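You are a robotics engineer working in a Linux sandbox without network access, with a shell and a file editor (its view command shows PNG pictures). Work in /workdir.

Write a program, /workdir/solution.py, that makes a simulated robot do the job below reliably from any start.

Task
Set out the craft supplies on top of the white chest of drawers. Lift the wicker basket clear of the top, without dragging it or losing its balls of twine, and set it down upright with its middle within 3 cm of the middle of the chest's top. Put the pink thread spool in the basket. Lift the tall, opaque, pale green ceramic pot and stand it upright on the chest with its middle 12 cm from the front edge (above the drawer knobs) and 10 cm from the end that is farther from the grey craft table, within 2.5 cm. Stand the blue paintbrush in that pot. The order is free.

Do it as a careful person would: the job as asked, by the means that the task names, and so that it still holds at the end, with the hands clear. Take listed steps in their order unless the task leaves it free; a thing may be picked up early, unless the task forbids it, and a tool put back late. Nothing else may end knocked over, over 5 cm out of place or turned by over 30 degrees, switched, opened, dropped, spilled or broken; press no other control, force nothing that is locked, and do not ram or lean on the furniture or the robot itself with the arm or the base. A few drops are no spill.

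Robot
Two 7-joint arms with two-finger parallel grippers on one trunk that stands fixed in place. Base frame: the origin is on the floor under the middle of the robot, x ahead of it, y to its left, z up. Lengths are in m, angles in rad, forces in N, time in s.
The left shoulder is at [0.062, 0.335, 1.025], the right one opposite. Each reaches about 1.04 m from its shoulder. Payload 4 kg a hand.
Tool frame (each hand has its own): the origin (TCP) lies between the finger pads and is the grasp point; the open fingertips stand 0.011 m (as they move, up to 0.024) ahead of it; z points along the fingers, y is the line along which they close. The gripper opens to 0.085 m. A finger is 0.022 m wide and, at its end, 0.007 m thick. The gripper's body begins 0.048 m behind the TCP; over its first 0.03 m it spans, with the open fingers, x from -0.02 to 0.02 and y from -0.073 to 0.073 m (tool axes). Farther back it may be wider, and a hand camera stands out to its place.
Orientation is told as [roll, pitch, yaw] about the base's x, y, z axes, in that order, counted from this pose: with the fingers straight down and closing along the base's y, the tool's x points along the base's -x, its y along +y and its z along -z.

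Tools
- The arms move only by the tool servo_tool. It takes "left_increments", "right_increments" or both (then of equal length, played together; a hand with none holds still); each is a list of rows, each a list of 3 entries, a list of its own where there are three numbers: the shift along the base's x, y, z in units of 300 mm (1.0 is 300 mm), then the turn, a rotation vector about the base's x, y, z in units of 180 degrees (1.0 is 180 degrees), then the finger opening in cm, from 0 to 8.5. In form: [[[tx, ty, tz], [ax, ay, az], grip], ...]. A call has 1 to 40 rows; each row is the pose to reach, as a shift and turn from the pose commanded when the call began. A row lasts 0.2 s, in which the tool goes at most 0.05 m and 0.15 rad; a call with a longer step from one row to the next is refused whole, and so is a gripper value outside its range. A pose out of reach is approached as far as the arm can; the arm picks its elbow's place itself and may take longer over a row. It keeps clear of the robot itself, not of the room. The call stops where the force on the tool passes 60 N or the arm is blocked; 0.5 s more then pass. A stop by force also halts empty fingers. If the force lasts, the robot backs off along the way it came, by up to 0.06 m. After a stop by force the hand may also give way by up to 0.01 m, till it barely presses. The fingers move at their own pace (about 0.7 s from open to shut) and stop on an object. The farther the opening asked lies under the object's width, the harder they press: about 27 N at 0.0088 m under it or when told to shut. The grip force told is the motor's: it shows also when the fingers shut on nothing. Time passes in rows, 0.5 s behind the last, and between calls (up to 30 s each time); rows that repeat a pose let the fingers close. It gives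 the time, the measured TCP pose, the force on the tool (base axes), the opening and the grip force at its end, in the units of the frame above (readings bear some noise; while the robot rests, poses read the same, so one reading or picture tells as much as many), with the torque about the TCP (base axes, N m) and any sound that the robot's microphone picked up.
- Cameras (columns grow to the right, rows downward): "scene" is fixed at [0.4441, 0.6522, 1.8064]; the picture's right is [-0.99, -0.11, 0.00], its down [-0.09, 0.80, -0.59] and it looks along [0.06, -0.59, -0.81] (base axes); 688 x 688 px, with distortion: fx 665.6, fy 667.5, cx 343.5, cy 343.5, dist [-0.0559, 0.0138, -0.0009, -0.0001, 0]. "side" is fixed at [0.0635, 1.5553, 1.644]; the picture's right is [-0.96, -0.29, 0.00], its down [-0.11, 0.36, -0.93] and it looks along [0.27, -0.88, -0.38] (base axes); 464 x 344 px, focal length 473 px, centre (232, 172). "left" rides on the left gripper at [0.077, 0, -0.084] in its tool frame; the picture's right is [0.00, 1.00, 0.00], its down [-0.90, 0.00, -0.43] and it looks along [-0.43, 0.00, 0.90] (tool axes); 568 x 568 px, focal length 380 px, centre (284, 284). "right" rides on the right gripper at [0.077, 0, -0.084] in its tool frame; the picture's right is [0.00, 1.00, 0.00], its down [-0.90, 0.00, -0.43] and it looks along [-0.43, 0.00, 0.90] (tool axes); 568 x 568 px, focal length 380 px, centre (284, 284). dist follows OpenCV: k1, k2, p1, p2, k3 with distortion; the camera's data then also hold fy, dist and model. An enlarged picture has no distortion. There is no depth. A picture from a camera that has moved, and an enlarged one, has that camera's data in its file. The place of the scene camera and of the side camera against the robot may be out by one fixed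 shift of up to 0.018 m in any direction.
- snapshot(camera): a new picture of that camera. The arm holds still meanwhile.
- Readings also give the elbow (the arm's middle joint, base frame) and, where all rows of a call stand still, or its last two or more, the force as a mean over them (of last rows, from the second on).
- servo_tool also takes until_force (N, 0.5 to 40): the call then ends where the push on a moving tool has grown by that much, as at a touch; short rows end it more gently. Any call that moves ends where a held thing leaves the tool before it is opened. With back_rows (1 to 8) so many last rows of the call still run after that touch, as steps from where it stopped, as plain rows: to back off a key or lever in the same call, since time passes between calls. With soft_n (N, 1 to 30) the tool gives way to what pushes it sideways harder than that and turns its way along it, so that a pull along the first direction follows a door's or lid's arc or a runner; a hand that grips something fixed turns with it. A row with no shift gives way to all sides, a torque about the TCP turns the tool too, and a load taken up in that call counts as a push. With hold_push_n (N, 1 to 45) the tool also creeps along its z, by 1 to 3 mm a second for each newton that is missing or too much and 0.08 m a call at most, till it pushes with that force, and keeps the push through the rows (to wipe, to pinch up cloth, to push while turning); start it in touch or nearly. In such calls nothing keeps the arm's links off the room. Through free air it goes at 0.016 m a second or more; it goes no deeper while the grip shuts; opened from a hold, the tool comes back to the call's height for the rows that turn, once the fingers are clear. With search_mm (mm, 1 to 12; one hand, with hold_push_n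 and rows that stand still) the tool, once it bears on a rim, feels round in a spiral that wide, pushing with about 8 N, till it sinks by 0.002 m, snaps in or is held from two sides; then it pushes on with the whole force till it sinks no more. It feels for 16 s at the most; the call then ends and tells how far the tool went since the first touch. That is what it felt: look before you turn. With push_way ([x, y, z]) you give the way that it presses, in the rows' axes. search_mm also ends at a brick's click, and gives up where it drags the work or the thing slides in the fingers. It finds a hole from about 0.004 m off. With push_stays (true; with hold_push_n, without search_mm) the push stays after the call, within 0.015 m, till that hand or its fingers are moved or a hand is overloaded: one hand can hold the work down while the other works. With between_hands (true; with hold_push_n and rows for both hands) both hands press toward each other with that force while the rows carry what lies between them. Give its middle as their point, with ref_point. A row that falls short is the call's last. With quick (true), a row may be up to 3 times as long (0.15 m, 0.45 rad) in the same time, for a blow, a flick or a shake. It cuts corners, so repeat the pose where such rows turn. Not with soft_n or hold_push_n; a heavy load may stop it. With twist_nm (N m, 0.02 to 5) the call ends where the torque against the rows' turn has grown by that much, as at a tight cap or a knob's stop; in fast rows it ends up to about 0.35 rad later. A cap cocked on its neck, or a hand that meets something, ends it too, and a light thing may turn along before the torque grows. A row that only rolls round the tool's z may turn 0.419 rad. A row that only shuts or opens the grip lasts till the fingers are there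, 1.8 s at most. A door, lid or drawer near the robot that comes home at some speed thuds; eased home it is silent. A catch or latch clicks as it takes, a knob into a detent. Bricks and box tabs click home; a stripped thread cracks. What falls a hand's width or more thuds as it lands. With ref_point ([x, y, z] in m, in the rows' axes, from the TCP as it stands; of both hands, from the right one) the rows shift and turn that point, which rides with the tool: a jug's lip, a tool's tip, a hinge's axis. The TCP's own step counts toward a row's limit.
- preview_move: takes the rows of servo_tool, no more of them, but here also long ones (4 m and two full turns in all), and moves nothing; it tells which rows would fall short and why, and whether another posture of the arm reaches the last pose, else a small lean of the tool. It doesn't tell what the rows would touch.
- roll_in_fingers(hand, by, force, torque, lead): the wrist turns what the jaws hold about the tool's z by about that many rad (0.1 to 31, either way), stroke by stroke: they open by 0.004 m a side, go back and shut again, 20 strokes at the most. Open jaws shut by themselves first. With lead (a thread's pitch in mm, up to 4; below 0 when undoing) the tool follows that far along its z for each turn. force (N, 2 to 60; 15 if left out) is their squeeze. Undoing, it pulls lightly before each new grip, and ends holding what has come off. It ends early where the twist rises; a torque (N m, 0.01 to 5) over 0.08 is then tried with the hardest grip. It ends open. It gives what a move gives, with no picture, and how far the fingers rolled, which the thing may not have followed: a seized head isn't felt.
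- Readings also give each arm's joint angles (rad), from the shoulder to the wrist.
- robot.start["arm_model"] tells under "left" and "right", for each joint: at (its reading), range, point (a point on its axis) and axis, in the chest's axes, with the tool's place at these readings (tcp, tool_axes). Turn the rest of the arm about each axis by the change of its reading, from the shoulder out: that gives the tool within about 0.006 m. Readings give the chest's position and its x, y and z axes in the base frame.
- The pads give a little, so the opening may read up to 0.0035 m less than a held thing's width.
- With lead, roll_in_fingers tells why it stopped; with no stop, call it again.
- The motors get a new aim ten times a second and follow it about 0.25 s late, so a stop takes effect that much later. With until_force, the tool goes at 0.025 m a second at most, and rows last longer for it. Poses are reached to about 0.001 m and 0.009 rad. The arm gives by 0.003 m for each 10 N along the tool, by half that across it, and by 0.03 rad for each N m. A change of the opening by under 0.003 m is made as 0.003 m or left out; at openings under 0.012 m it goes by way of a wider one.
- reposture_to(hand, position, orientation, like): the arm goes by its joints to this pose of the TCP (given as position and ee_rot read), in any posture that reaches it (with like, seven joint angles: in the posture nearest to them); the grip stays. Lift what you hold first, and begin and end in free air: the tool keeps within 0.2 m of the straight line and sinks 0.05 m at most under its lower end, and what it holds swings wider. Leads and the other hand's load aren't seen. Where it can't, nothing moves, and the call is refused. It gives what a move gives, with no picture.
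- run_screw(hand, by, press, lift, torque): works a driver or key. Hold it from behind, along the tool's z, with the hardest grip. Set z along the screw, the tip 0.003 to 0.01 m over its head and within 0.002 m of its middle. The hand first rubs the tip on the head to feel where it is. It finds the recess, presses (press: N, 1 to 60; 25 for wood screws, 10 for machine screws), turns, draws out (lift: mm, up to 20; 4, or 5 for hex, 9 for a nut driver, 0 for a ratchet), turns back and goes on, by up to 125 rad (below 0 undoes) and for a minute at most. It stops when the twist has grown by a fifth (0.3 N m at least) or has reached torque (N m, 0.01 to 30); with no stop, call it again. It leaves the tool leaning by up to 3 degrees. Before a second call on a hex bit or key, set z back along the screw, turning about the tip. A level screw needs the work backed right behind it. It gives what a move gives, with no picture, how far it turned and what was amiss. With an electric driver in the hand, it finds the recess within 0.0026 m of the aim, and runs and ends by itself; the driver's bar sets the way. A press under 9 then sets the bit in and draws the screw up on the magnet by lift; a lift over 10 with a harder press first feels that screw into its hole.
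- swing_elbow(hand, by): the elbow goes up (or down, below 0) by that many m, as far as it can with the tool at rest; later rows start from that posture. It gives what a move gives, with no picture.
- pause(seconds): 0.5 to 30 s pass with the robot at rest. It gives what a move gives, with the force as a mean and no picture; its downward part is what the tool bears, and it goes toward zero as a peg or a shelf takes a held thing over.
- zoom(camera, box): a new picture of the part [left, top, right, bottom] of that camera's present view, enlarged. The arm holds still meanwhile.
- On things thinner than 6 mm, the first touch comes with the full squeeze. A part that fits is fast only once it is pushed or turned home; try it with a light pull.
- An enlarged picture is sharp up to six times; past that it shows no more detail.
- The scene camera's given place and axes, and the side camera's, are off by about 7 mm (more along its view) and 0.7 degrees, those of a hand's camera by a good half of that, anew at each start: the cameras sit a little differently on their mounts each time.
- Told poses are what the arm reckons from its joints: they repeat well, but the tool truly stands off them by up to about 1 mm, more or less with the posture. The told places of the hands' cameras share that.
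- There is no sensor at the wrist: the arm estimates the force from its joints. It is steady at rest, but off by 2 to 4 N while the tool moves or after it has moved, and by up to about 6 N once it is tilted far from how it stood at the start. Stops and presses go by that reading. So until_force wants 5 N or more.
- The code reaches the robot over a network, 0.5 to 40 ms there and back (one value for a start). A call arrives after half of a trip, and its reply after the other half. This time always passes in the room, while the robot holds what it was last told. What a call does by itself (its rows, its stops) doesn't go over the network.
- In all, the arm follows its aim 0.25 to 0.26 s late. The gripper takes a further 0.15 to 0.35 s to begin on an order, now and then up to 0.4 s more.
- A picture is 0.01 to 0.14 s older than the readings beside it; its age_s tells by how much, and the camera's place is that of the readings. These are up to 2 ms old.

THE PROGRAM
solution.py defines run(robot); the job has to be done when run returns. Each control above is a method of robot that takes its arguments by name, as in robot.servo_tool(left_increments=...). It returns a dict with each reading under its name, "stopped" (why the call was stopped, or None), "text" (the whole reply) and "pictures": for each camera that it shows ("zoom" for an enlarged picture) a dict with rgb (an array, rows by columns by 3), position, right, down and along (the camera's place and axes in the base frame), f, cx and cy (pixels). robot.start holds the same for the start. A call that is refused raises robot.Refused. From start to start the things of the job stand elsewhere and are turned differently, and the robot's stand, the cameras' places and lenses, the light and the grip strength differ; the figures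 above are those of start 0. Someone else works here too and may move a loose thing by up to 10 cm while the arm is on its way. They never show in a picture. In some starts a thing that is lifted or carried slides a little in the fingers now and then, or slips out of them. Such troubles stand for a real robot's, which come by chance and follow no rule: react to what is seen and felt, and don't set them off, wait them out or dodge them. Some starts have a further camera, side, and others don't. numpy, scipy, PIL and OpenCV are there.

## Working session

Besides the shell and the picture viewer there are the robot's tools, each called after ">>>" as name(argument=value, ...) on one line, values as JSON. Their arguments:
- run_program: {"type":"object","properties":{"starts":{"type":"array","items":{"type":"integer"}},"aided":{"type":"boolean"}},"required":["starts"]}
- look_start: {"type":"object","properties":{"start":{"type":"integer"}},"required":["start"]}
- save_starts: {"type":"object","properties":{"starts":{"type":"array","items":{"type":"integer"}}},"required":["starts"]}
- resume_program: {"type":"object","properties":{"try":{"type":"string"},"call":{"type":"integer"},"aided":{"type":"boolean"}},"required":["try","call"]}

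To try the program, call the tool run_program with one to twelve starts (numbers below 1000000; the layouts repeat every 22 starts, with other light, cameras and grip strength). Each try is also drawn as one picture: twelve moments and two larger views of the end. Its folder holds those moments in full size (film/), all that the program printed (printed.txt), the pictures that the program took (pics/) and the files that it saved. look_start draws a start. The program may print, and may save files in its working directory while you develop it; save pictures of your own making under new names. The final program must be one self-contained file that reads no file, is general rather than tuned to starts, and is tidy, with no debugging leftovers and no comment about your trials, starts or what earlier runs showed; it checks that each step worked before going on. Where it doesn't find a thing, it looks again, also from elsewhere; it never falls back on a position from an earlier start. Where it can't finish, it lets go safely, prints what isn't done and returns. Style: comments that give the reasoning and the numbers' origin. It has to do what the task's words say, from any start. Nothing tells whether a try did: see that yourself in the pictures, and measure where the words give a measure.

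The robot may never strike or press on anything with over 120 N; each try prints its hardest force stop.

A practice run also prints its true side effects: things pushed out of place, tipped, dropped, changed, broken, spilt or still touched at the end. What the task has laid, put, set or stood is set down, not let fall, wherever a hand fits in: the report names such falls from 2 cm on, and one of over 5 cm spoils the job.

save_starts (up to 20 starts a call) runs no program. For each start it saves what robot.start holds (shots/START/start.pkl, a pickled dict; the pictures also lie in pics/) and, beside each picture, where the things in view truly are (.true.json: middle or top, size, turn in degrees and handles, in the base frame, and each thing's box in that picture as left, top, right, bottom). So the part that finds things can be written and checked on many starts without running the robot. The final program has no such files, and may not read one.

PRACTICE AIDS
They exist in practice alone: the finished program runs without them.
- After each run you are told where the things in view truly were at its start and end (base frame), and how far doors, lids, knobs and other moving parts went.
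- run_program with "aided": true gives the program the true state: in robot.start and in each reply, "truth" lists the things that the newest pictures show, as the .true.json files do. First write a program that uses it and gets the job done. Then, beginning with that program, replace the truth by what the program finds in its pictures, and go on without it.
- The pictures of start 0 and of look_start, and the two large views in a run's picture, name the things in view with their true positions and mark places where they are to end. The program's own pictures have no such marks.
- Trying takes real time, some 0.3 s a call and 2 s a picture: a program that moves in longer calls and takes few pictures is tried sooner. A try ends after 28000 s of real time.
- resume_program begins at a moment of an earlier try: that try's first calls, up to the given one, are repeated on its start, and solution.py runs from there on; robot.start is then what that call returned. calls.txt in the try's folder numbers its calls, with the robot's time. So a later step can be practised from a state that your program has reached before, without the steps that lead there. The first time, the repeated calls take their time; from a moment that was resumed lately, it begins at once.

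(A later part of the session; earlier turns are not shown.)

```bash
cd /workdir; cat src/25_find.py src/30_rig.py src/32_eyes.py
```

```text
# ---------------------------------------------------------------- finding the things

def contour(corners, steps):
    """Rows of (height, radius, angle) from corner to corner, in so many steps each."""
    corners = np.array(corners, float) * [1, 1, np.pi / 180]
    return np.concatenate([corners[:1]] + [np.linspace(a, b, count + 1)[1:] for a, b, count in zip(corners, corners[1:], steps)])


def ring(height, radius, steps):
    return contour([(height, radius, 0), (height, radius, 360)], [steps])


def spindle(profile, steps):
    """The side view of a thin round thing with this profile of (height, radius)."""
    return contour([(*point, 90) for point in profile] + [(*point, -90) for point in profile[::-1]], [*steps, 1, *steps[::-1]])


# The edges by which the round things are known, measured on them: height along the axis, radius,
# and angle from the side that faces the camera. Each runs anticlockwise round its channel.
SHAPES = {
    "pot": [("pale green", ring(POT_HEIGHT / 2, POT_RADIUS, 36))],
    "spool": [("pink", contour([(-0.015, 0.0125, -90), (-0.015, 0.0125, 90), (0.015, 0.0125, 90),
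                                (0.015, 0.0125, -90), (-0.015, 0.0125, -90)], [8, 5, 8, 5])),
              ("dark", ring(SPOOL_HEIGHT / 2, 0.003, 12))],
    "brush": [("blue", spindle([(-0.111, 0.0014), (0.028, 0.0043), (0.052, 0.0035), (0.052, 0.0)], [12, 3, 2])),
              ("brown", spindle([(0.083, 0.0), (0.083, 0.0028), (0.092, 0.0033), (0.112, 0.001)], [2, 1, 2]))],
    "ball": [("twine", contour([(-0.026, BALL_RADIUS, -90), (-0.026, BALL_RADIUS, 90), (0.026, BALL_RADIUS, 90),
                                (0.026, BALL_RADIUS, 270), (-0.026, BALL_RADIUS, 270)], [8, 2, 12, 2])),
             ("dark", ring(0.038, 0.0065, 12))]}


def basket_loops(basket, steps=20):
    """Points round the basket's foot and on the middle line of its rim, with the outward directions."""
    corners = BASKET_RIM[::-1] * [[-1, -1], [1, -1], [1, 1], [-1, 1], [-1, -1]]
    loop = np.concatenate([*np.linspace(corners[:-1], corners[1:], steps, endpoint=False, axis=1), corners[:1]])
    inner = BASKET_RIM[::-1] - RIM_CORNER
    core = np.clip(loop, -inner, inner)
    axes = np.stack([basket.axis, np.cross(UP, basket.axis)], axis=-2)
    centre, outward = basket.centre[..., None, :], unit(loop - core) @ axes
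    return (centre + core / inner * BASKET_FOOT[::-1] @ axes,
            centre + core @ axes + RIM_CORNER * outward + RIM_HEIGHT * UP, outward)


def outlines(view, name, thing):
    """A thing's edges as this camera sees them, as (channel, points); the thing may be an array of places."""
    if name == "basket":
        foot, rim, outward = basket_loops(thing)
        ray = view.position - rim
        across = unit(ray[..., 2:] * outward - (ray * outward).sum(axis=-1, keepdims=True) * UP)
        facing = (np.cross(rim - foot, ray) * np.cross(UP, outward)).sum(axis=-1, keepdims=True) > 0
        return [("brown", np.where(facing, foot, rim + RIM_RADIUS * across))]
    right = unit(np.cross(thing.axis, view.position - thing.centre))
    axes = np.stack([thing.axis, np.cross(right, thing.axis), right], axis=-2)
    return [(channel, thing.centre[..., None, :] + np.c_[height, radius * np.cos(angle), radius * np.sin(angle)] @ axes)
            for channel, (height, radius, angle) in ((channel, rows.T) for channel, rows in SHAPES[name])]


def supports(views, name, thing, slack):
    """For each view, the share of the thing's edges that it shows, and the share that is in its sight."""
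    shares = []
    for view in views:
        edges = outlines(view, name, thing)
        shares.append(sum(view.support(channel, view.project(points), slack) for channel, points in edges)
                      / sum(points.shape[-2] - 1 for _, points in edges))
    return np.stack(shares, axis=1)


def refine(views, name, thing, slack, in_hand=False):
    """Fits a thing to its edges. Unless it is in a hand it keeps its height, and stands or lies as it does."""
    free = np.array([1, 1, in_hand])
    turning = 0.0 if thing.axis[2] == 1 else 0.1 if name == "spool" else 0.05

    def moved(values):
        return Thing(thing.centre + values[:3], unit(thing.axis + values[3:]))

    return moved(fit(lambda values: [(view, channel, view.project(points)) for view in views
                                     for channel, points in outlines(view, name, moved(values))],
                     np.zeros(6), np.r_[2 * slack * free, turning * free], [(1.3 * slack, 3), (slack / 2, 2)]))


def spots(views, chest, channel, height, step, radius):
    """Points of a grid over the top that some view shows within `radius` of this colour."""
    points = to_base(chest, grid(span(TOP_HALF[0] + 0.03, step), span(TOP_HALF[1], step), [height]))
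    near = np.zeros(len(points), bool)
    for view in views:
        seen = view.project(points)
        distances = cv2.distanceTransform((view.channel(channel) < 0.45).astype(np.uint8), cv2.DIST_L2, 3)
        near |= ((sample(distances, seen[:, :2]) <= radius * view.f[0] / seen[:, 2])
                 & (sample(view.sight, seen[:, :2], cv2.INTER_NEAREST) > seen[:, 2]))
    return points[near]


def pairs(points, axes, shift=0.0):
    """Each point with each axis, as one Thing of arrays; its middle lies `shift` along the axis from the point."""
    axes = np.tile(axes, (len(points), 1))
    return Thing(np.repeat(points, len(axes) // max(len(points), 1), axis=0) + shift * axes, axes)


def places(views, world, name):
    """Where a thing may be, as Things of arrays, one for each way in which it can rest."""
    chest, basket, pot = world.chest, world.things.get("basket"), world.things.get("pot")

    def inside(points):
        return np.zeros(len(points), bool) if basket is None else basket_wall_offset(points, basket)[0] < 0

    if name == "basket":
        points = to_base(chest, grid(*[span(half - 0.08, 0.014) for half in TOP_HALF], [0]))
        yield pairs(points, heading(bearing(chest.axis) + span(0.7, 0.1)))
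    elif name == "pot":
        points = spots(views, chest, "pale green", POT_HEIGHT, 0.005, 0.01)
        yield pairs(points[~inside(points)], UP, -POT_HEIGHT / 2)
    elif name == "spool":
        points = spots(views, chest, "pink", 0.02, 0.004, 0.025) - 0.02 * UP
        # In the basket it rests on the floor, or higher up between the balls.
        points = np.concatenate([points[~inside(points)]] + [points[inside(points)] + rise * UP for rise in (BASKET_FLOOR, 0.05)])
        yield pairs(points, UP, SPOOL_HEIGHT / 2)
        yield pairs(points + SPOOL_RADIUS * UP, heading(np.radians(np.arange(0, 180, 22.5))))
    else:
        # The handle is thickest 0.028 m from the brush's middle.
        yield pairs(spots(views, chest, "blue", BRUSH_RADIUS, 0.0035, 0.002), heading(np.radians(np.arange(0, 360, 3))), -0.028)
        if pot is not None:
            feet, crossings = (points[np.hypot(points[:, 0], points[:, 1]) < POT_INNER] for points in (
                grid(span(POT_INNER, step), span(POT_INNER, step), [height])
                for step, height in ((0.008, POT_FLOOR - POT_HEIGHT / 2), (0.005, POT_HEIGHT / 2))))
            axes = unit(crossings - feet[:, None]).reshape(-1, 3)
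            yield Thing(pot.centre + np.repeat(feet, len(crossings), axis=0) + BRUSH_LENGTH / 2 * axes, axes)


def held_brush_places(held):
    """Where the brush may be in the tool frame: turned by up to 30 degrees between the pads, and slid."""
    angle, slide, sink = grid(span(0.52, 0.02), span(0.04, 0.005), span(0.012, 0.004)).T[..., None]
    reach, across = held.centre @ held.axis, np.cross([0, 1, 0], held.axis)
    axes = np.cos(angle) * held.axis + np.sin(angle) * across
    return Thing(held.centre - reach * held.axis + sink * across + (reach + slide) * axes, axes)


# How far an edge may lie from where the nearest of the tried places puts it (m).
SLACK = {"basket": 0.009, "pot": 0.004, "spool": 0.003, "brush": 0.003, "ball": 0.004}

# The share of its edges that a thing has to show, all views added up. From straight above, a
# spool shows only its hole, which is 12 of its 38 steps; edges met by chance mostly cancel out.
CONVINCING = 0.27


def best_place(views, name, options, known=None, in_hand=False):
    """The place, of those in the options, at which the views show a thing best; None if none convinces.

    A known place needs only half as much, and counts a fifth more: a partly hidden thing fits
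    in many places equally well.
    """
    options = [(option, CONVINCING, 1.0) for option in options if len(option.centre)]
    if known is not None:
        options.append((pairs(known.centre[None], known.axis), CONVINCING / 2, 1.2))
    found = []
    for option, needed, weight in options:
        best = supports(views, name, option, SLACK[name])[0].sum(axis=0).argmax()
        thing = refine(views, name, Thing(option.centre[best], option.axis[best]), SLACK[name], in_hand)
        shown = supports(views, name, thing, SLACK[name] / 2)[0].sum()
        if shown > needed:
            found.append((weight * shown, thing))
    return best_first(found)[0] if found else None


def screens(world, name):
    """Sets of spheres for the basket's wall and the pot, which may hide this thing."""
    if "basket" in world.things and name != "basket":
        wall = np.linspace(*basket_loops(world.things["basket"], 36)[:2], 14).reshape(-1, 3)
        yield np.c_[wall, np.full(len(wall), 0.007)]
    if "pot" in world.things and name != "pot":
        yield thing_spheres("pot", world.things["pot"])


def find_balls(views, basket):
    points = to_base(basket, grid(*[span(half - BALL_RADIUS + 0.01, 0.004) for half in BASKET_FOOT[::-1]], [BALL_HEIGHT]))
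    shown = supports(views, "ball", pairs(points, UP), SLACK["ball"])[0].sum(axis=0)
    return [refine(views, "ball", Thing(points[index], UP), SLACK["ball"])
            for index in peaks(points, shown, BALLS, 1.7 * BALL_RADIUS)]


def align_scene(view, world):
    """Finds how the scene camera truly sits, from what the hands' cameras have placed; tells whether it did."""
    edges = [edge for name in TASK_THINGS if name in world.things for edge in outlines(view, name, world.things[name])]
    shift = best_shift(view, edges, [0.06, 0.06, 0.04], [0.004, 0.004, 0.02], 0.004)
    fix = fit(lambda trial: [(view, channel, view.project(points, trial)) for channel, points in edges],
              np.r_[shift, 0, 0, 0], SCENE_MOUNT, [(0, 4), (0, 3), (0, 2)])
    shown, in_sight = sum(view.support(channel, view.project(points, fix), 0.002) for channel, points in edges)
    if shown <= 0.4 * in_sight:
        return False
    view.camera.fix = fix
    return True


# ---------------------------------------------------------------- the robot

TOUCH = 6.0     # N; the force reading wanders by up to 4 N while the arm moves


class Rig:
    """The robot's controls and its newest readings."""

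    def __init__(self, robot):
        self.robot = robot
        self.state = robot.start
        origin, axes = np.array(self.state["chest position"]), np.array(self.state["chest axes"])
        self.arms = {hand: Arm(self.state["arm_model"][hand], origin, axes) for hand in HANDS}
        self.asked = {hand: OPEN for hand in HANDS}

    def pose(self, hand):
        return (np.array(self.state[hand + "_position"]),
                Rotation.from_euler("xyz", self.state[hand + "_ee_rot"]).as_matrix() @ DOWN_POSE)

    def joints(self, hand):
        return np.array(self.state[hand + "_joint angles"])

    def width(self, hand):
        return self.state[hand + "_gripper_width"]

    def spheres(self, hand):
        """The whole arm as it stands."""
        return np.concatenate([placed(hand_spheres(self.width(hand)), self.pose(hand)),
                               link_spheres(self.arms[hand].forward(self.joints(hand))[0])])

    def play(self, paths, **options):
        """Runs one path a hand, together, 40 rows to a call; gives why it stopped, or None."""
        count = max(len(path) for path in paths.values())
        for first in range(0, count, 40):
            for hand, path in paths.items():
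                place, axes = self.pose(hand)
                targets = [path[min(row, len(path) - 1)] for row in range(first, min(first + 40, count))]
                options[hand + "_increments"] = [
                    [((target - place) / 0.3).tolist(), (turn_between(axes, target_axes) / np.pi).tolist(),
                     100 * self.asked[hand]] for target, target_axes in targets]
            self.state = self.robot.servo_tool(**options)
            if self.state["stopped"]:
                return self.state["stopped"]
        return None

    def feel(self, goals, slack):
        """Moves the hands slowly toward their goal poses till a touch; gives the way left.

        A stop with more than `slack` left may be the force reading's own wander, so it counts
        only if the next try stops there too.
        """
        def way_left():
            return max(np.linalg.norm(goal[0] - self.pose(hand)[0]) for hand, goal in goals.items())

        for _ in range(6):
            before = way_left()
            stopped = self.play({hand: line(self.pose(hand), goal, step=0.005) for hand, goal in goals.items()},
                                until_force=TOUCH)
            if "force" not in (stopped or "") or way_left() < slack or before - way_left() < 0.004:
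                break
        return way_left()

    def shift(self, hands, vector):
        """Moves the hands by the same vector, at 0.05 m a second."""
        return self.play({hand: line(self.pose(hand), shifted(self.pose(hand), vector), step=0.01) for hand in hands})

    def grip(self, hands, opening):
        """Sets the fingers; two more rows at rest let a hold settle before its width is read."""
        for hand in hands:
            self.asked[hand] = opening
        self.play({hand: [self.pose(hand)] * 3 for hand in hands})

    def reposture(self, hand, joints):
        """Goes to a posture by the joints; tells whether it did."""
        _, _, place, axes = self.arms[hand].forward(joints)
        angles = Rotation.from_matrix(axes @ DOWN_POSE).as_euler("xyz")
        try:
            self.state = self.robot.reposture_to(hand=hand, position=place.tolist(), orientation=angles.tolist(),
                                                 like=joints.tolist())
        except self.robot.Refused:
            return False
        return not self.state["stopped"]


MOVED = 0.02        # from afar, a thing may seem 0.008 m off to either side


class Eyes:
    """Takes pictures, and keeps the world up to date from them."""

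    def __init__(self, rig, world):
        self.rig, self.world = rig, world
        self.cameras = {name: Camera() for name in (*HANDS, "scene")}
        self.pad_views = [(View(rig.state["pictures"][hand], self.cameras[hand]), pad_edges(rig.pose(hand))) for hand in HANDS]
        self.scene_aligned = False

    def arms(self):
        return np.concatenate([self.rig.spheres(hand) for hand in HANDS])

    def view(self, name):
        view = View(self.rig.robot.snapshot(camera=name)["pictures"][name], self.cameras[name])
        if view.camera.white is None:
            view.learn_white()
        view.hide(self.arms())
        return view

    def views(self, hands):
        """New pictures from these hands, and from the scene camera once it is known how that sits."""
        return [self.view(name) for name in (*hands, *["scene"] * self.scene_aligned)]

    def screened(self, views, name):
        """The views, told what may hide this thing."""
        spheres = np.concatenate([self.arms(), *screens(self.world, name)])
        for view in views:
            view.hide(spheres)
        return views

    def find_chest(self, views):
        """Tells whether these views show the chest; if not, what is known stays."""
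        found = find_chest(views, self.pad_views)
        if found:
            self.world.chest, (self.cameras["left"].fix, self.cameras["right"].fix) = found
        return bool(found)

    def locate(self, views, name):
        """Where the views show a thing, or None."""
        return best_place(self.screened(views, name), name, places(views, self.world, name), self.world.things.get(name))

    def find_missing(self, views):
        """Adds the things that the world lacks and these views show."""
        things = self.world.things
        for name in TASK_THINGS:
            thing = None if name in things else self.locate(views, name)
            if thing is not None:
                things[name] = thing
                if name == "basket":
                    things.update({f"ball {k}": ball for k, ball in enumerate(find_balls(self.screened(views, "ball"), thing))})
        # The basket and one more thing settle the scene camera well enough; then it helps to find them all.
        if not self.scene_aligned and "basket" in things and len(things) > BALLS + 1:
            scene = self.view("scene")
            self.scene_aligned = align_scene(scene, self.world)
            if self.scene_aligned:
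                self.find_missing([*views, scene])

    def notice(self, views, skip):
        """Notes which of the other things have been moved, and gives their names.

        A thing is judged only where most of its known place is in sight, and not inside another:
        with its rim hidden, a pot's foot looks like the rim of a nearer one.
        """
        world, moved = self.world, []
        inside = [rider for name in world.things for rider in world.riders(name)[1:]]
        for name in [name for name in TASK_THINGS if name in world.things and name not in (*skip, *inside)]:
            if supports(self.screened(views, name), name, world.things[name], 0.0)[1].sum() > 0.7:
                now = self.locate(views, name)
                if now is not None and apart(now.centre, world.things[name].centre) > MOVED:
                    world.move_to(name, now)
                    moved.append(name)
        return moved

    def held_brush(self, views, pose, held):
        """The brush's place in the fingers; the place it had, if it does not show."""
        options = [from_hand(held_brush_places(held), pose)]
        brush = best_place(self.screened(views, "brush"), "brush", options, from_hand(held, pose), in_hand=True)
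        return held if brush is None else in_hand(brush, pose)

    def sinking(self, hand, held):
        """How far the pot has slid down in the fingers: its rim looks smaller from the hand's camera."""
        pot = from_hand(held, self.rig.pose(hand))
        options = [pairs(pot.centre - np.arange(0, 0.04, 0.003)[:, None] * UP, pot.axis)]
        now = best_place([self.view(hand)], "pot", options, pot, in_hand=True)
        return 0.0 if now is None else pot.centre[2] - now.centre[2]
```

```bash
cd /workdir; cat src/35_planner.py
```

```text
# ---------------------------------------------------------------- planning

Grasp = namedtuple("Grasp", "hand pose hold")
Berth = namedtuple("Berth", "above pose away")      # tool poses before, at and after setting down

# The opening on the way in, the widths that tell a good hold, the opening that lets go, and the
# first lift. The pot's clears a lying brush; each is low, so that a slip does no harm.
Hold = namedtuple("Hold", "name opening widths release lift")
HOLDS = {"spool": Hold("spool", 0.055, (0.012, 0.036), 0.038, 0.02),
         "pot": Hold("pot", OPEN, (0.064, 0.079), OPEN, 0.028),
         "brush": Hold("brush", 0.024, (0.003, 0.014), 0.03, 0.03),
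         "basket": Hold("basket", 0.05, (0.003, 0.016), 0.05, 0.045)}
SPOOL_BY_ITS_ENDS = Hold("spool", 0.066, (0.036, 0.052), 0.054, 0.02)
STAND_OFF = 0.10    # from here the hand camera has the grasp point in the middle of its picture
ROOMY = 0.02        # a gap that leaves nothing to wish for


def other(hand):
    return HANDS[hand == "left"]


def hold_on(name, held):
    return SPOOL_BY_ITS_ENDS if name == "spool" and abs(held.axis[1]) > 0.7 else HOLDS[name]


def is_rolled(pose):
    """Whether one finger stands higher than the other."""
    return abs(pose[1][2, 1]) > 0.1


def clamped(held):
    """A thing's place in the hand once the fingers have centred it and turned it square."""
    return Thing(held.centre * [1, 0, 1], unit(held.axis * ([0, 1, 0] if abs(held.axis[1]) > 0.7 else [1, 0, 1])))


def pot_grasps(pot):
    """Groups of (awkwardness, pose), the usual group first; likewise for the spool and the brush.

    As far under the rim as the palm allows. The pads reach 0.017 m further down, well more than
    the lift: a pot that slides lands while it is still between them, and cannot tip over.
    The tilt keeps the arm within reach of the chest's far end.
    """
    place = pot.centre + (POT_HEIGHT / 2 - 0.026) * pot.axis
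    for tilt in np.radians([40, 30, 50]):
        yield [(1 - np.cos(azimuth), (place, tool_axes(azimuth, tilt))) for azimuth in np.radians(np.arange(-120, 121, 15))]


def spool_grasps(spool):
    """In the fingertips and tilted little, to fit between the basket's wall and the balls.

    A lying spool is so light that it turns square in fingers that come up to 20 degrees askew.
    """
    if standing(spool):
        ways = [(azimuth, 0.0) for azimuth in np.radians(np.arange(-120, 121, 15))]
        point, depth = spool.centre + 0.008 * UP, tip_reach(0.028) - 0.012
    else:
        ways = [(bearing(spool.axis) + quarter * np.pi / 2 + 0.35 * skew, 3 * (quarter % 2) + 2 * abs(skew))
                for quarter in range(4) for skew in (0, 1, -1)]
        point, depth = spool.centre, tip_reach(0.028) - 0.006
    for tilt in np.radians([14, 24, 34, 6, 45]):
        yield [(awkward + 1 - np.cos(azimuth), backed((point, tool_axes(azimuth, tilt)), depth))
               for azimuth, awkward in ways if np.cos(azimuth) > -0.51]


def brush_grasps(brush):
    """With the fingertips at the top, 0.145 m from the handle's end: the pot is 0.11 m high.

    The fingers point toward that end or straight down, so the hand will be over the pot. A roll
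    of 12 degrees about the brush adds reach, and still lets the upper finger get below its
    middle. A hold nearer to the end serves only to bring the brush out of a tight place; within
    0.085 m of the end the handle is under 6 mm thick, too thin for the fingertips.
    """
    tip, outer = tip_reach(HOLDS["brush"].opening), HOLDS["brush"].opening / 2 + 0.007
    for roll, reach, tilt in itertools.product((0.0, 0.21, -0.21), (0.145, 0.11, 0.085), np.radians([15, 30, 0, -15, -30])):
        point, group = brush.centre + (reach - BRUSH_LENGTH / 2) * brush.axis, []
        for awkward, side in ((0.0, 1), (2.5, -1)):
            axes = turn(roll * brush.axis) @ tool_axes(bearing(side * brush.axis), -side * tilt)
            place = point - axes @ [0.011 * np.sign(side * tilt), 0.0, tip]
            lowest = place[2] + tip * axes[2, 2] - np.abs(axes[2, :2]) @ [0.011, outer]
            group.append((awkward, backed((place, axes), (lowest - point[2] + BRUSH_RADIUS) / axes[2, 2])))
        yield group


def poses_for(held, target, spins):
    """Tool poses that put a held thing at the target, spun about its own axis."""
    upright = onto(held.axis, target.axis)
    for spin in np.linspace(0, 2 * np.pi, spins, endpoint=False):
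        axes = turn(target.axis * spin) @ upright
        yield target.centre - axes @ held.centre, axes


def low_paths(start, goal, laps):
    """Paths that keep a load low, where a slip does no harm, and rise only at the last; latest first."""
    spun = turn((split_axes(goal[1])[2] - split_axes(start[1])[2]) * UP) @ start[1]
    for share in np.linspace(1, 0, int(apart(start[0], goal[0]) / 0.02) + 1):
        x, y, _ = start[0] + share * (goal[0] - start[0])
        low, high = (np.array([x, y, start[0][2]]), spun), (np.array([x, y, goal[0][2]]), goal[1])
        yield line(start, low, laps) + chain([low, high, goal], step=0.04)


def high_paths(start, goal, laps):
    """The straight path, then paths that go up, over and down; lowest first."""
    yield line(start, goal, laps)
    for height in max(start[0][2], goal[0][2]) + np.array([0.0, 0.05, 0.11, 0.18]):
        a, b = [(np.r_[place[:2], height], axes) for place, axes in (start, goal)]
        yield line(start, a) + line(a, b, laps) + line(b, goal)


def rim_grasps(basket, tilt, stagger):
    """Both hands astride the rim of the two short ends, rolled to the wall's flare.

    With a stagger, the line between the hands still runs through the basket's middle.
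    """
    flare = np.arctan2(BASKET_RIM[0] - BASKET_FOOT[0], RIM_HEIGHT)
    return {hand: (to_base(basket, [side * stagger, side * (BASKET_RIM[0] - 0.001), RIM_HEIGHT - 0.006]),
                   turn(-side * flare * basket.axis) @ tool_axes(bearing(basket.axis), tilt))
            for hand, side in zip(HANDS, (1, -1))}


def basket_stations(basket, goal):
    """The basket's places from here to the goal, 0.015 m apart, turning square on the way."""
    swing = np.arcsin(np.cross(basket.axis, goal.axis)[2])
    count = int((apart(basket.centre, goal.centre) + abs(swing) * BASKET_RIM[0]) / 0.015) + 1
    return [Thing(basket.centre + (goal.centre - basket.centre) * share, turn(swing * share * UP) @ basket.axis)
            for share in np.linspace(0, 1, count + 1)]


def riding(pose, stations):
    """The poses of a hand that keeps its hold on the basket through these places."""
    place, axes = to_local(stations[0], pose[0]), level_axes(stations[0]) @ pose[1]
    return [(to_base(station, place), level_axes(station).T @ axes) for station in stations[1:]]


class Planner:
    """Finds grasps, places and paths that the arms can reach and that touch nothing else.

    A cargo maps the names of what a hand carries to their places in the tool frame.
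    """

    def __init__(self, rig, world):
        self.rig, self.world = rig, world

    def is_clear(self, path, body, margin, skip=(), low=0):
        return self.world.clearance(np.array([placed(body, pose) for pose in path]), skip, low).min() >= margin

    def trace(self, hand, joints, path, body, alone=False):
        """The joints at a path's end; None if it is out of reach, or too near the room or the other arm.

        A joint that has to turn three times as fast as the tool means that the wrist is nearly
        straight; there the controller would swing the elbow out instead.
        """
        links = []
        for pose in path:
            reached = self.rig.arms[hand].follow(joints, pose)
            if reached is None or np.abs(reached[0] - joints).max() > 0.33:
                return None
            joints = reached[0]
            links.append(link_spheres(reached[1]))
        if self.world.clearance(np.array(links)).min() < ROOMY:
            return None
        if not alone:
            own = np.concatenate(links + [placed(body, pose) for pose in path])[:, None]
            beside = self.rig.spheres(other(hand))
            if (np.linalg.norm(own[..., :3] - beside[:, :3], axis=-1) - own[..., 3] - beside[:, 3]).min() < 0.03:
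                return None
        return joints

    def routes(self, hand, joints, start, goal, body, skip=(), loaded=False):
        """Free paths with their end joints: the hand spins the short way round, or else the long way."""
        ends = self.world.clearance(np.array([placed(body, start), placed(body, goal)]), skip)
        margin = min(0.015, ends.min() - 0.001)
        spin = wrapped(split_axes(goal[1])[2] - split_axes(start[1])[2])
        for laps in (0, -np.sign(spin)) if abs(spin) > 1.2 else (0,):
            low, high = ((path for path in paths(start, goal, laps) if self.is_clear(path, body, margin, skip))
                         for paths in (low_paths, high_paths))
            for path in itertools.chain(itertools.islice(low, 0, 9 * loaded, 4), high):
                end = self.trace(hand, joints, path, body)
                if end is not None:
                    yield path, end
                    break

    def swing(self, hand, goal):
        """Postures between which the joints can turn evenly to the goal, or None.

        All joints turn together, or the wrist's three last or first. The arm keeps 0.03 m off
        all else, or comes no nearer.
        """
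        def gap(joints):
            points, _, *pose = self.rig.arms[hand].forward(joints)
            return self.world.clearance(np.concatenate([link_spheres(points), placed(hand_spheres(OPEN), pose)]))

        start = self.rig.joints(hand)
        for via in ([], [np.r_[goal[:4], start[4:]]], [np.r_[start[:4], goal[4:]]]):
            postures = [start, *via, goal]
            between = np.linspace(postures[:-1], postures[1:], 25).reshape(-1, 7)
            if min(map(gap, between)) >= min(0.03, gap(start) - 0.002):
                return postures
        return None

    def room(self, hand, poses, opening, skip):
        """The worth of tool poses: their least gap to all else, or twice the wrist's least ease."""
        swept = np.array([placed(hand_spheres(opening), pose) for pose in poses])
        return min(self.world.clearance(swept, skip, FINGERTIP_SPHERES).min(), ROOMY,
                   *[2 * self.rig.arms[hand].ease(pose) for pose in poses])

    def cargo(self, name, pose):
        cargo = {rider: in_hand(self.world.things[rider], pose) for rider in self.world.riders(name)}
        return {**cargo, name: clamped(cargo[name])}

    def way_to_berth(self, hand, joints, start, cargo, berths):
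        """The first of the berths that the hand gets to, into and away from, with the path there."""
        (name, held), skip = next(iter(cargo.items())), tuple(cargo)
        hold = hold_on(name, held)
        empty = hand_spheres(hold.release)
        body = np.concatenate([empty] + [thing_spheres(*rider) for rider in cargo.items()])
        for berth in berths(hand, start, hold, held):
            if self.room(hand, chain(berth), hold.release, skip) < 0:
                continue
            for path, end in self.routes(hand, joints, start, berth.above, body, skip, loaded=True):
                if self.trace(hand, end, chain(berth), empty) is not None:
                    return path, berth
        return None

    def way_to_grasp(self, name, berths, hands):
        """A grasp that the arm can reach and go on from to one of the berths, with the path to it.

        It is the first that leaves 0.01 m all round at both ends, else the one that leaves most.
        A rolled hold on the brush is shallow, so it is not trusted for the high carry to the pot.
        """
        rig, found = self.rig, []
        for grasp in self.grasps(name, self.world.things[name], hands):
            if berths == self.pot_berths and is_rolled(grasp.pose):
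                continue
            (hand, pose, hold), cargo = grasp, self.cargo(name, grasp.pose)
            way_in = [backed(pose, STAND_OFF), pose, shifted(pose, hold.lift * UP)]
            for path, joints in self.routes(hand, rig.joints(hand), rig.pose(hand), way_in[0], hand_spheres(OPEN)):
                joints = self.trace(hand, joints, chain(way_in), hand_spheres(hold.opening))
                onward = joints is not None and self.way_to_berth(hand, joints, way_in[-1], cargo, berths)
                if onward:
                    room = min(self.room(hand, way_in, hold.opening, (name,)),
                               self.room(hand, chain(onward[1]), hold.release, tuple(cargo)))
                    if room >= 0.01:
                        return grasp, path
                    found.append((room, (grasp, path)))
                    break
        if not found:
            raise NoWay(f"no way to move the {name}")
        return best_first(found)[0]

    def brush_can_follow(self):
        """Whether the brush could still be taken and stood in the pot once that is at its goal."""
        ahead = Planner(self.rig, World())
        ahead.world.chest, ahead.world.things = self.world.chest, dict(self.world.things, pot=self.world.pot_goal())
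        try:
            return bool(ahead.way_to_grasp("brush", ahead.pot_berths, ("right",)))
        except NoWay:
            return False

    def grasps(self, name, thing, hands):
        """Grasps that touch nothing else: for each hand the best two of each group, the best first."""
        groups = list({"pot": pot_grasps, "spool": spool_grasps, "brush": brush_grasps}[name](thing))
        ranked = []
        for hand, (rank, group) in itertools.product(hands, enumerate(groups)):
            options = []
            for awkward, pose in group:
                hold = hold_on(name, in_hand(thing, pose))
                way_in = [backed(pose, back) for back in np.linspace(STAND_OFF, 0, 5)] + [shifted(pose, hold.lift * UP)]
                room = self.room(hand, way_in, hold.opening, (name,))
                if room > 0.002:
                    worth = min(room, 0.012) - 0.001 * (rank + awkward + 3 * hands.index(hand))
                    options.append((worth, Grasp(hand, pose, hold)))
            ranked += sorted(options, key=lambda entry: -entry[0])[:2]
        return best_first(ranked)

    def goal_berths(self, hand, start, hold, held):
        """The pot at its goal, with the hand turned any way that is free."""
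        goal, skip = self.world.pot_goal(), self.world.riders("pot")
        if self.world.clearance(thing_spheres("pot", goal), skip, low=None) < 0.01:
            return []
        ranked = [(self.room(hand, [pose, backed(pose, STAND_OFF)], OPEN, skip) + 0.2 * self.rig.arms[hand].ease(pose)
                   - 0.005 * np.linalg.norm(turn_between(start[1], pose[1])),
                   Berth(shifted(pose, hold.lift * UP), pose, backed(pose, STAND_OFF)))
                  for pose in poses_for(held, goal, 24)]
        return best_first(ranked)[:6]

    def basket_berths(self, hand, start, hold, held):
        """The spool on the basket's floor, standing or lying as it did, between the balls."""
        world, arm, basket = self.world, self.rig.arms[hand], self.world.things["basket"]
        axis, upright, skip = start[1] @ held.axis, standing(from_hand(held, start)), ("spool",)
        level = onto(axis, UP if upright else heading(bearing(axis))) @ start[1]
        if hold == SPOOL_BY_ITS_ENDS:
            level = tool_axes(0.0, 0.4)
        height = BASKET_FLOOR + (SPOOL_HEIGHT / 2 if upright else SPOOL_RADIUS)
        spots = to_base(basket, [(x, y, height) for x in np.arange(-0.07, 0.071, 0.005)
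                                 for y in np.arange(-0.13, 0.131, 0.005)])
        needed = SPOOL_RADIUS if upright else SPOOL_HEIGHT / 2
        spots = spots[world.clearance(np.c_[spots, np.full(len(spots), needed)][:, None], skip, None) > 0.012]
        ranked = []
        for azimuth in bearing(basket.axis) + np.radians(np.arange(-105, 106, 15)) if len(spots) else ():
            axes = turn((azimuth - bearing(level[:, 0])) * UP) @ level
            places = spots - axes @ held.centre
            column = np.concatenate([placed(hand_spheres(hold.release), (rise * UP, axes)) for rise in (0, 0.03)])
            gaps = world.clearance(column + np.c_[places, np.zeros(len(places))][:, None], skip, FINGERTIP_SPHERES)
            eases = arm.ease((places + 0.03 * UP, axes))
            worths = (np.minimum(np.minimum(gaps, ROOMY), 2 * eases)
                      - 0.01 * np.linalg.norm(places[:, :2] - start[0][:2], axis=1))
            pose = places[worths.argmax()], axes
            # Higher up, the hand may have to lean more to stay within the arm's reach.
            for lean in (0.0, 0.2, 0.4):
                above = pose[0] + (RIM_HEIGHT + 0.015) * UP, turn(lean * axes[:, 1]) @ axes
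                if arm.ease(above) > 0.005:
                    ranked.append((worths.max() - 0.002 * lean, Berth(above, pose, above)))
        return best_first(ranked)[:8]

    def pot_berths(self, hand, start, hold, held):
        """The brush on the pot's floor, bristles up, leaning 15 degrees away from the basket's place.

        The hand comes from the front, so that the other one's camera gets it from the side.
        """
        world, pot = self.world, self.world.things["pot"]
        floor = pot.centre + (POT_FLOOR - POT_HEIGHT / 2) * UP
        lean, ranked = np.radians(15), []
        for away in bearing(world.chest.axis) + np.radians([-90, -60, -30, 0, -120]):
            axis = np.cos(lean) * UP + np.sin(lean) * heading(away)
            target = Thing(floor - 0.01 * heading(away) + axis * BRUSH_LENGTH / 2, axis)
            for pose in poses_for(held, target, 24):
                if not -1.2 < bearing(pose[1][:, 2]) - bearing(world.chest.axis) < 0.3:
                    continue
                berth = Berth(shifted(pose, (POT_HEIGHT + 0.025) * UP + 0.01 * heading(away)), pose, backed(pose, 0.07))
                worth = (min(self.room(hand, berth, hold.release, ("brush",)), 0.012) - 0.01 * pose[1][2, 2]
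                         - 0.002 * np.linalg.norm(turn_between(start[1], pose[1])))
                ranked.append((worth, berth))
        return best_first(ranked)[:10]

    def spare_berths(self, hand, start, hold, held):
        """Free places on the top, out of the other steps' way if there are such.

        A brush is laid with its bristles toward the front, as the right hand takes it easily.
        """
        world, name, ranked = self.world, hold.name, []
        skip = world.riders(name)
        lying = name == "brush" or name == "spool" and not standing(from_hand(held, start))
        height = CYLINDERS[name][0] if lying else CYLINDERS[name][1] / 2
        handy = to_base(world.chest, [-0.09, -0.12, 0] if name == "brush" else [-0.18, 0.1, 0])
        axes = [heading(bearing(world.chest.axis) + angle) for angle in np.radians([150, 180, 120, 210])] if lying else [UP]
        for x, y, axis in itertools.product(np.arange(-0.18, 0.1, 0.03), np.arange(-0.33, 0.34, 0.03), axes):
            target = Thing(to_base(world.chest, [x, y, height]), axis)
            spheres = thing_spheres(name, target)
            if world.over_top(spheres[:, :3], 0.02).all():
                room = min(world.clearance(spheres, skip, None), 0.06,
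                           (thing_distance(spheres[:, :3], "pot", world.pot_goal()) - spheres[:, 3]).min())
                if room > 0.02:
                    ranked.append((room - 0.2 * apart(target.centre, handy), target))
        berths = []
        for target in best_first(ranked)[:6]:
            poses = [(self.room(hand, [pose], hold.release, skip) - pose[1][2, 2]
                      - 0.005 * np.linalg.norm(turn_between(start[1], pose[1])), pose)
                     for pose in poses_for(held, target, 72 if lying else 12)]
            pose = best_first(poses)[0]
            berths.append(Berth(shifted(pose, hold.lift * UP), pose, backed(pose, 0.07)))
        return berths

    def way_for_basket(self):
        """The two grasps and the lift with which the hands can bring the basket to the middle.

        It passes 0.03 m over a spool or a brush that is in its way, but not over the pot.
        """
        rig, world, hold = self.rig, self.world, HOLDS["basket"]
        basket, skip, lift = world.things["basket"], world.riders("basket"), hold.lift
        stations, body = basket_stations(basket, world.chest), hand_spheres(hold.opening)
        for name in set(world.things) - set(skip):
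            spheres = thing_spheres(name, world.things[name])
            gaps = [(basket_wall_offset(spheres[:, :3], station)[0] - spheres[:, 3]).min() for station in stations]
            if min(gaps) < min(0.015, gaps[0] - 0.001):
                lift = max(lift, (spheres[:, 2] + spheres[:, 3]).max() - TOP + 0.03)
            if gaps[-1] < 0.008 or lift > 0.08:
                raise NoWay(f"the {name} is in the basket's way")

        def passes(hand, pose):
            stand_off, carried = backed(pose, STAND_OFF), riding(shifted(pose, lift * UP), stations)
            down = shifted(carried[-1], -lift * UP)
            path = chain([stand_off, pose, carried[0]]) + carried + chain([carried[-1], down, backed(down, STAND_OFF)])
            return self.is_clear(path, body, 0.005, skip) and any(
                self.trace(hand, end, path, body, alone=True) is not None
                for _, end in self.routes(hand, rig.joints(hand), rig.pose(hand), stand_off, hand_spheres(OPEN)))

        ranked = []
        for tilt, stagger in itertools.product(np.radians([25, 30, 35, 40, 45, 50]), (0.0, 0.02, 0.04, 0.06, -0.03)):
            poses = rim_grasps(basket, tilt, stagger)
            ease = min(rig.arms[hand].ease(shifted(pose, lift * UP)) for hand, pose in poses.items())
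            ranked.append((min(ease, ROOMY) - 0.02 * tilt - 0.1 * abs(stagger), poses))
        for poses in best_first(ranked):
            if all(passes(hand, pose) for hand, pose in poses.items()):
                return poses, lift
        raise NoWay("no way to move the basket")
```

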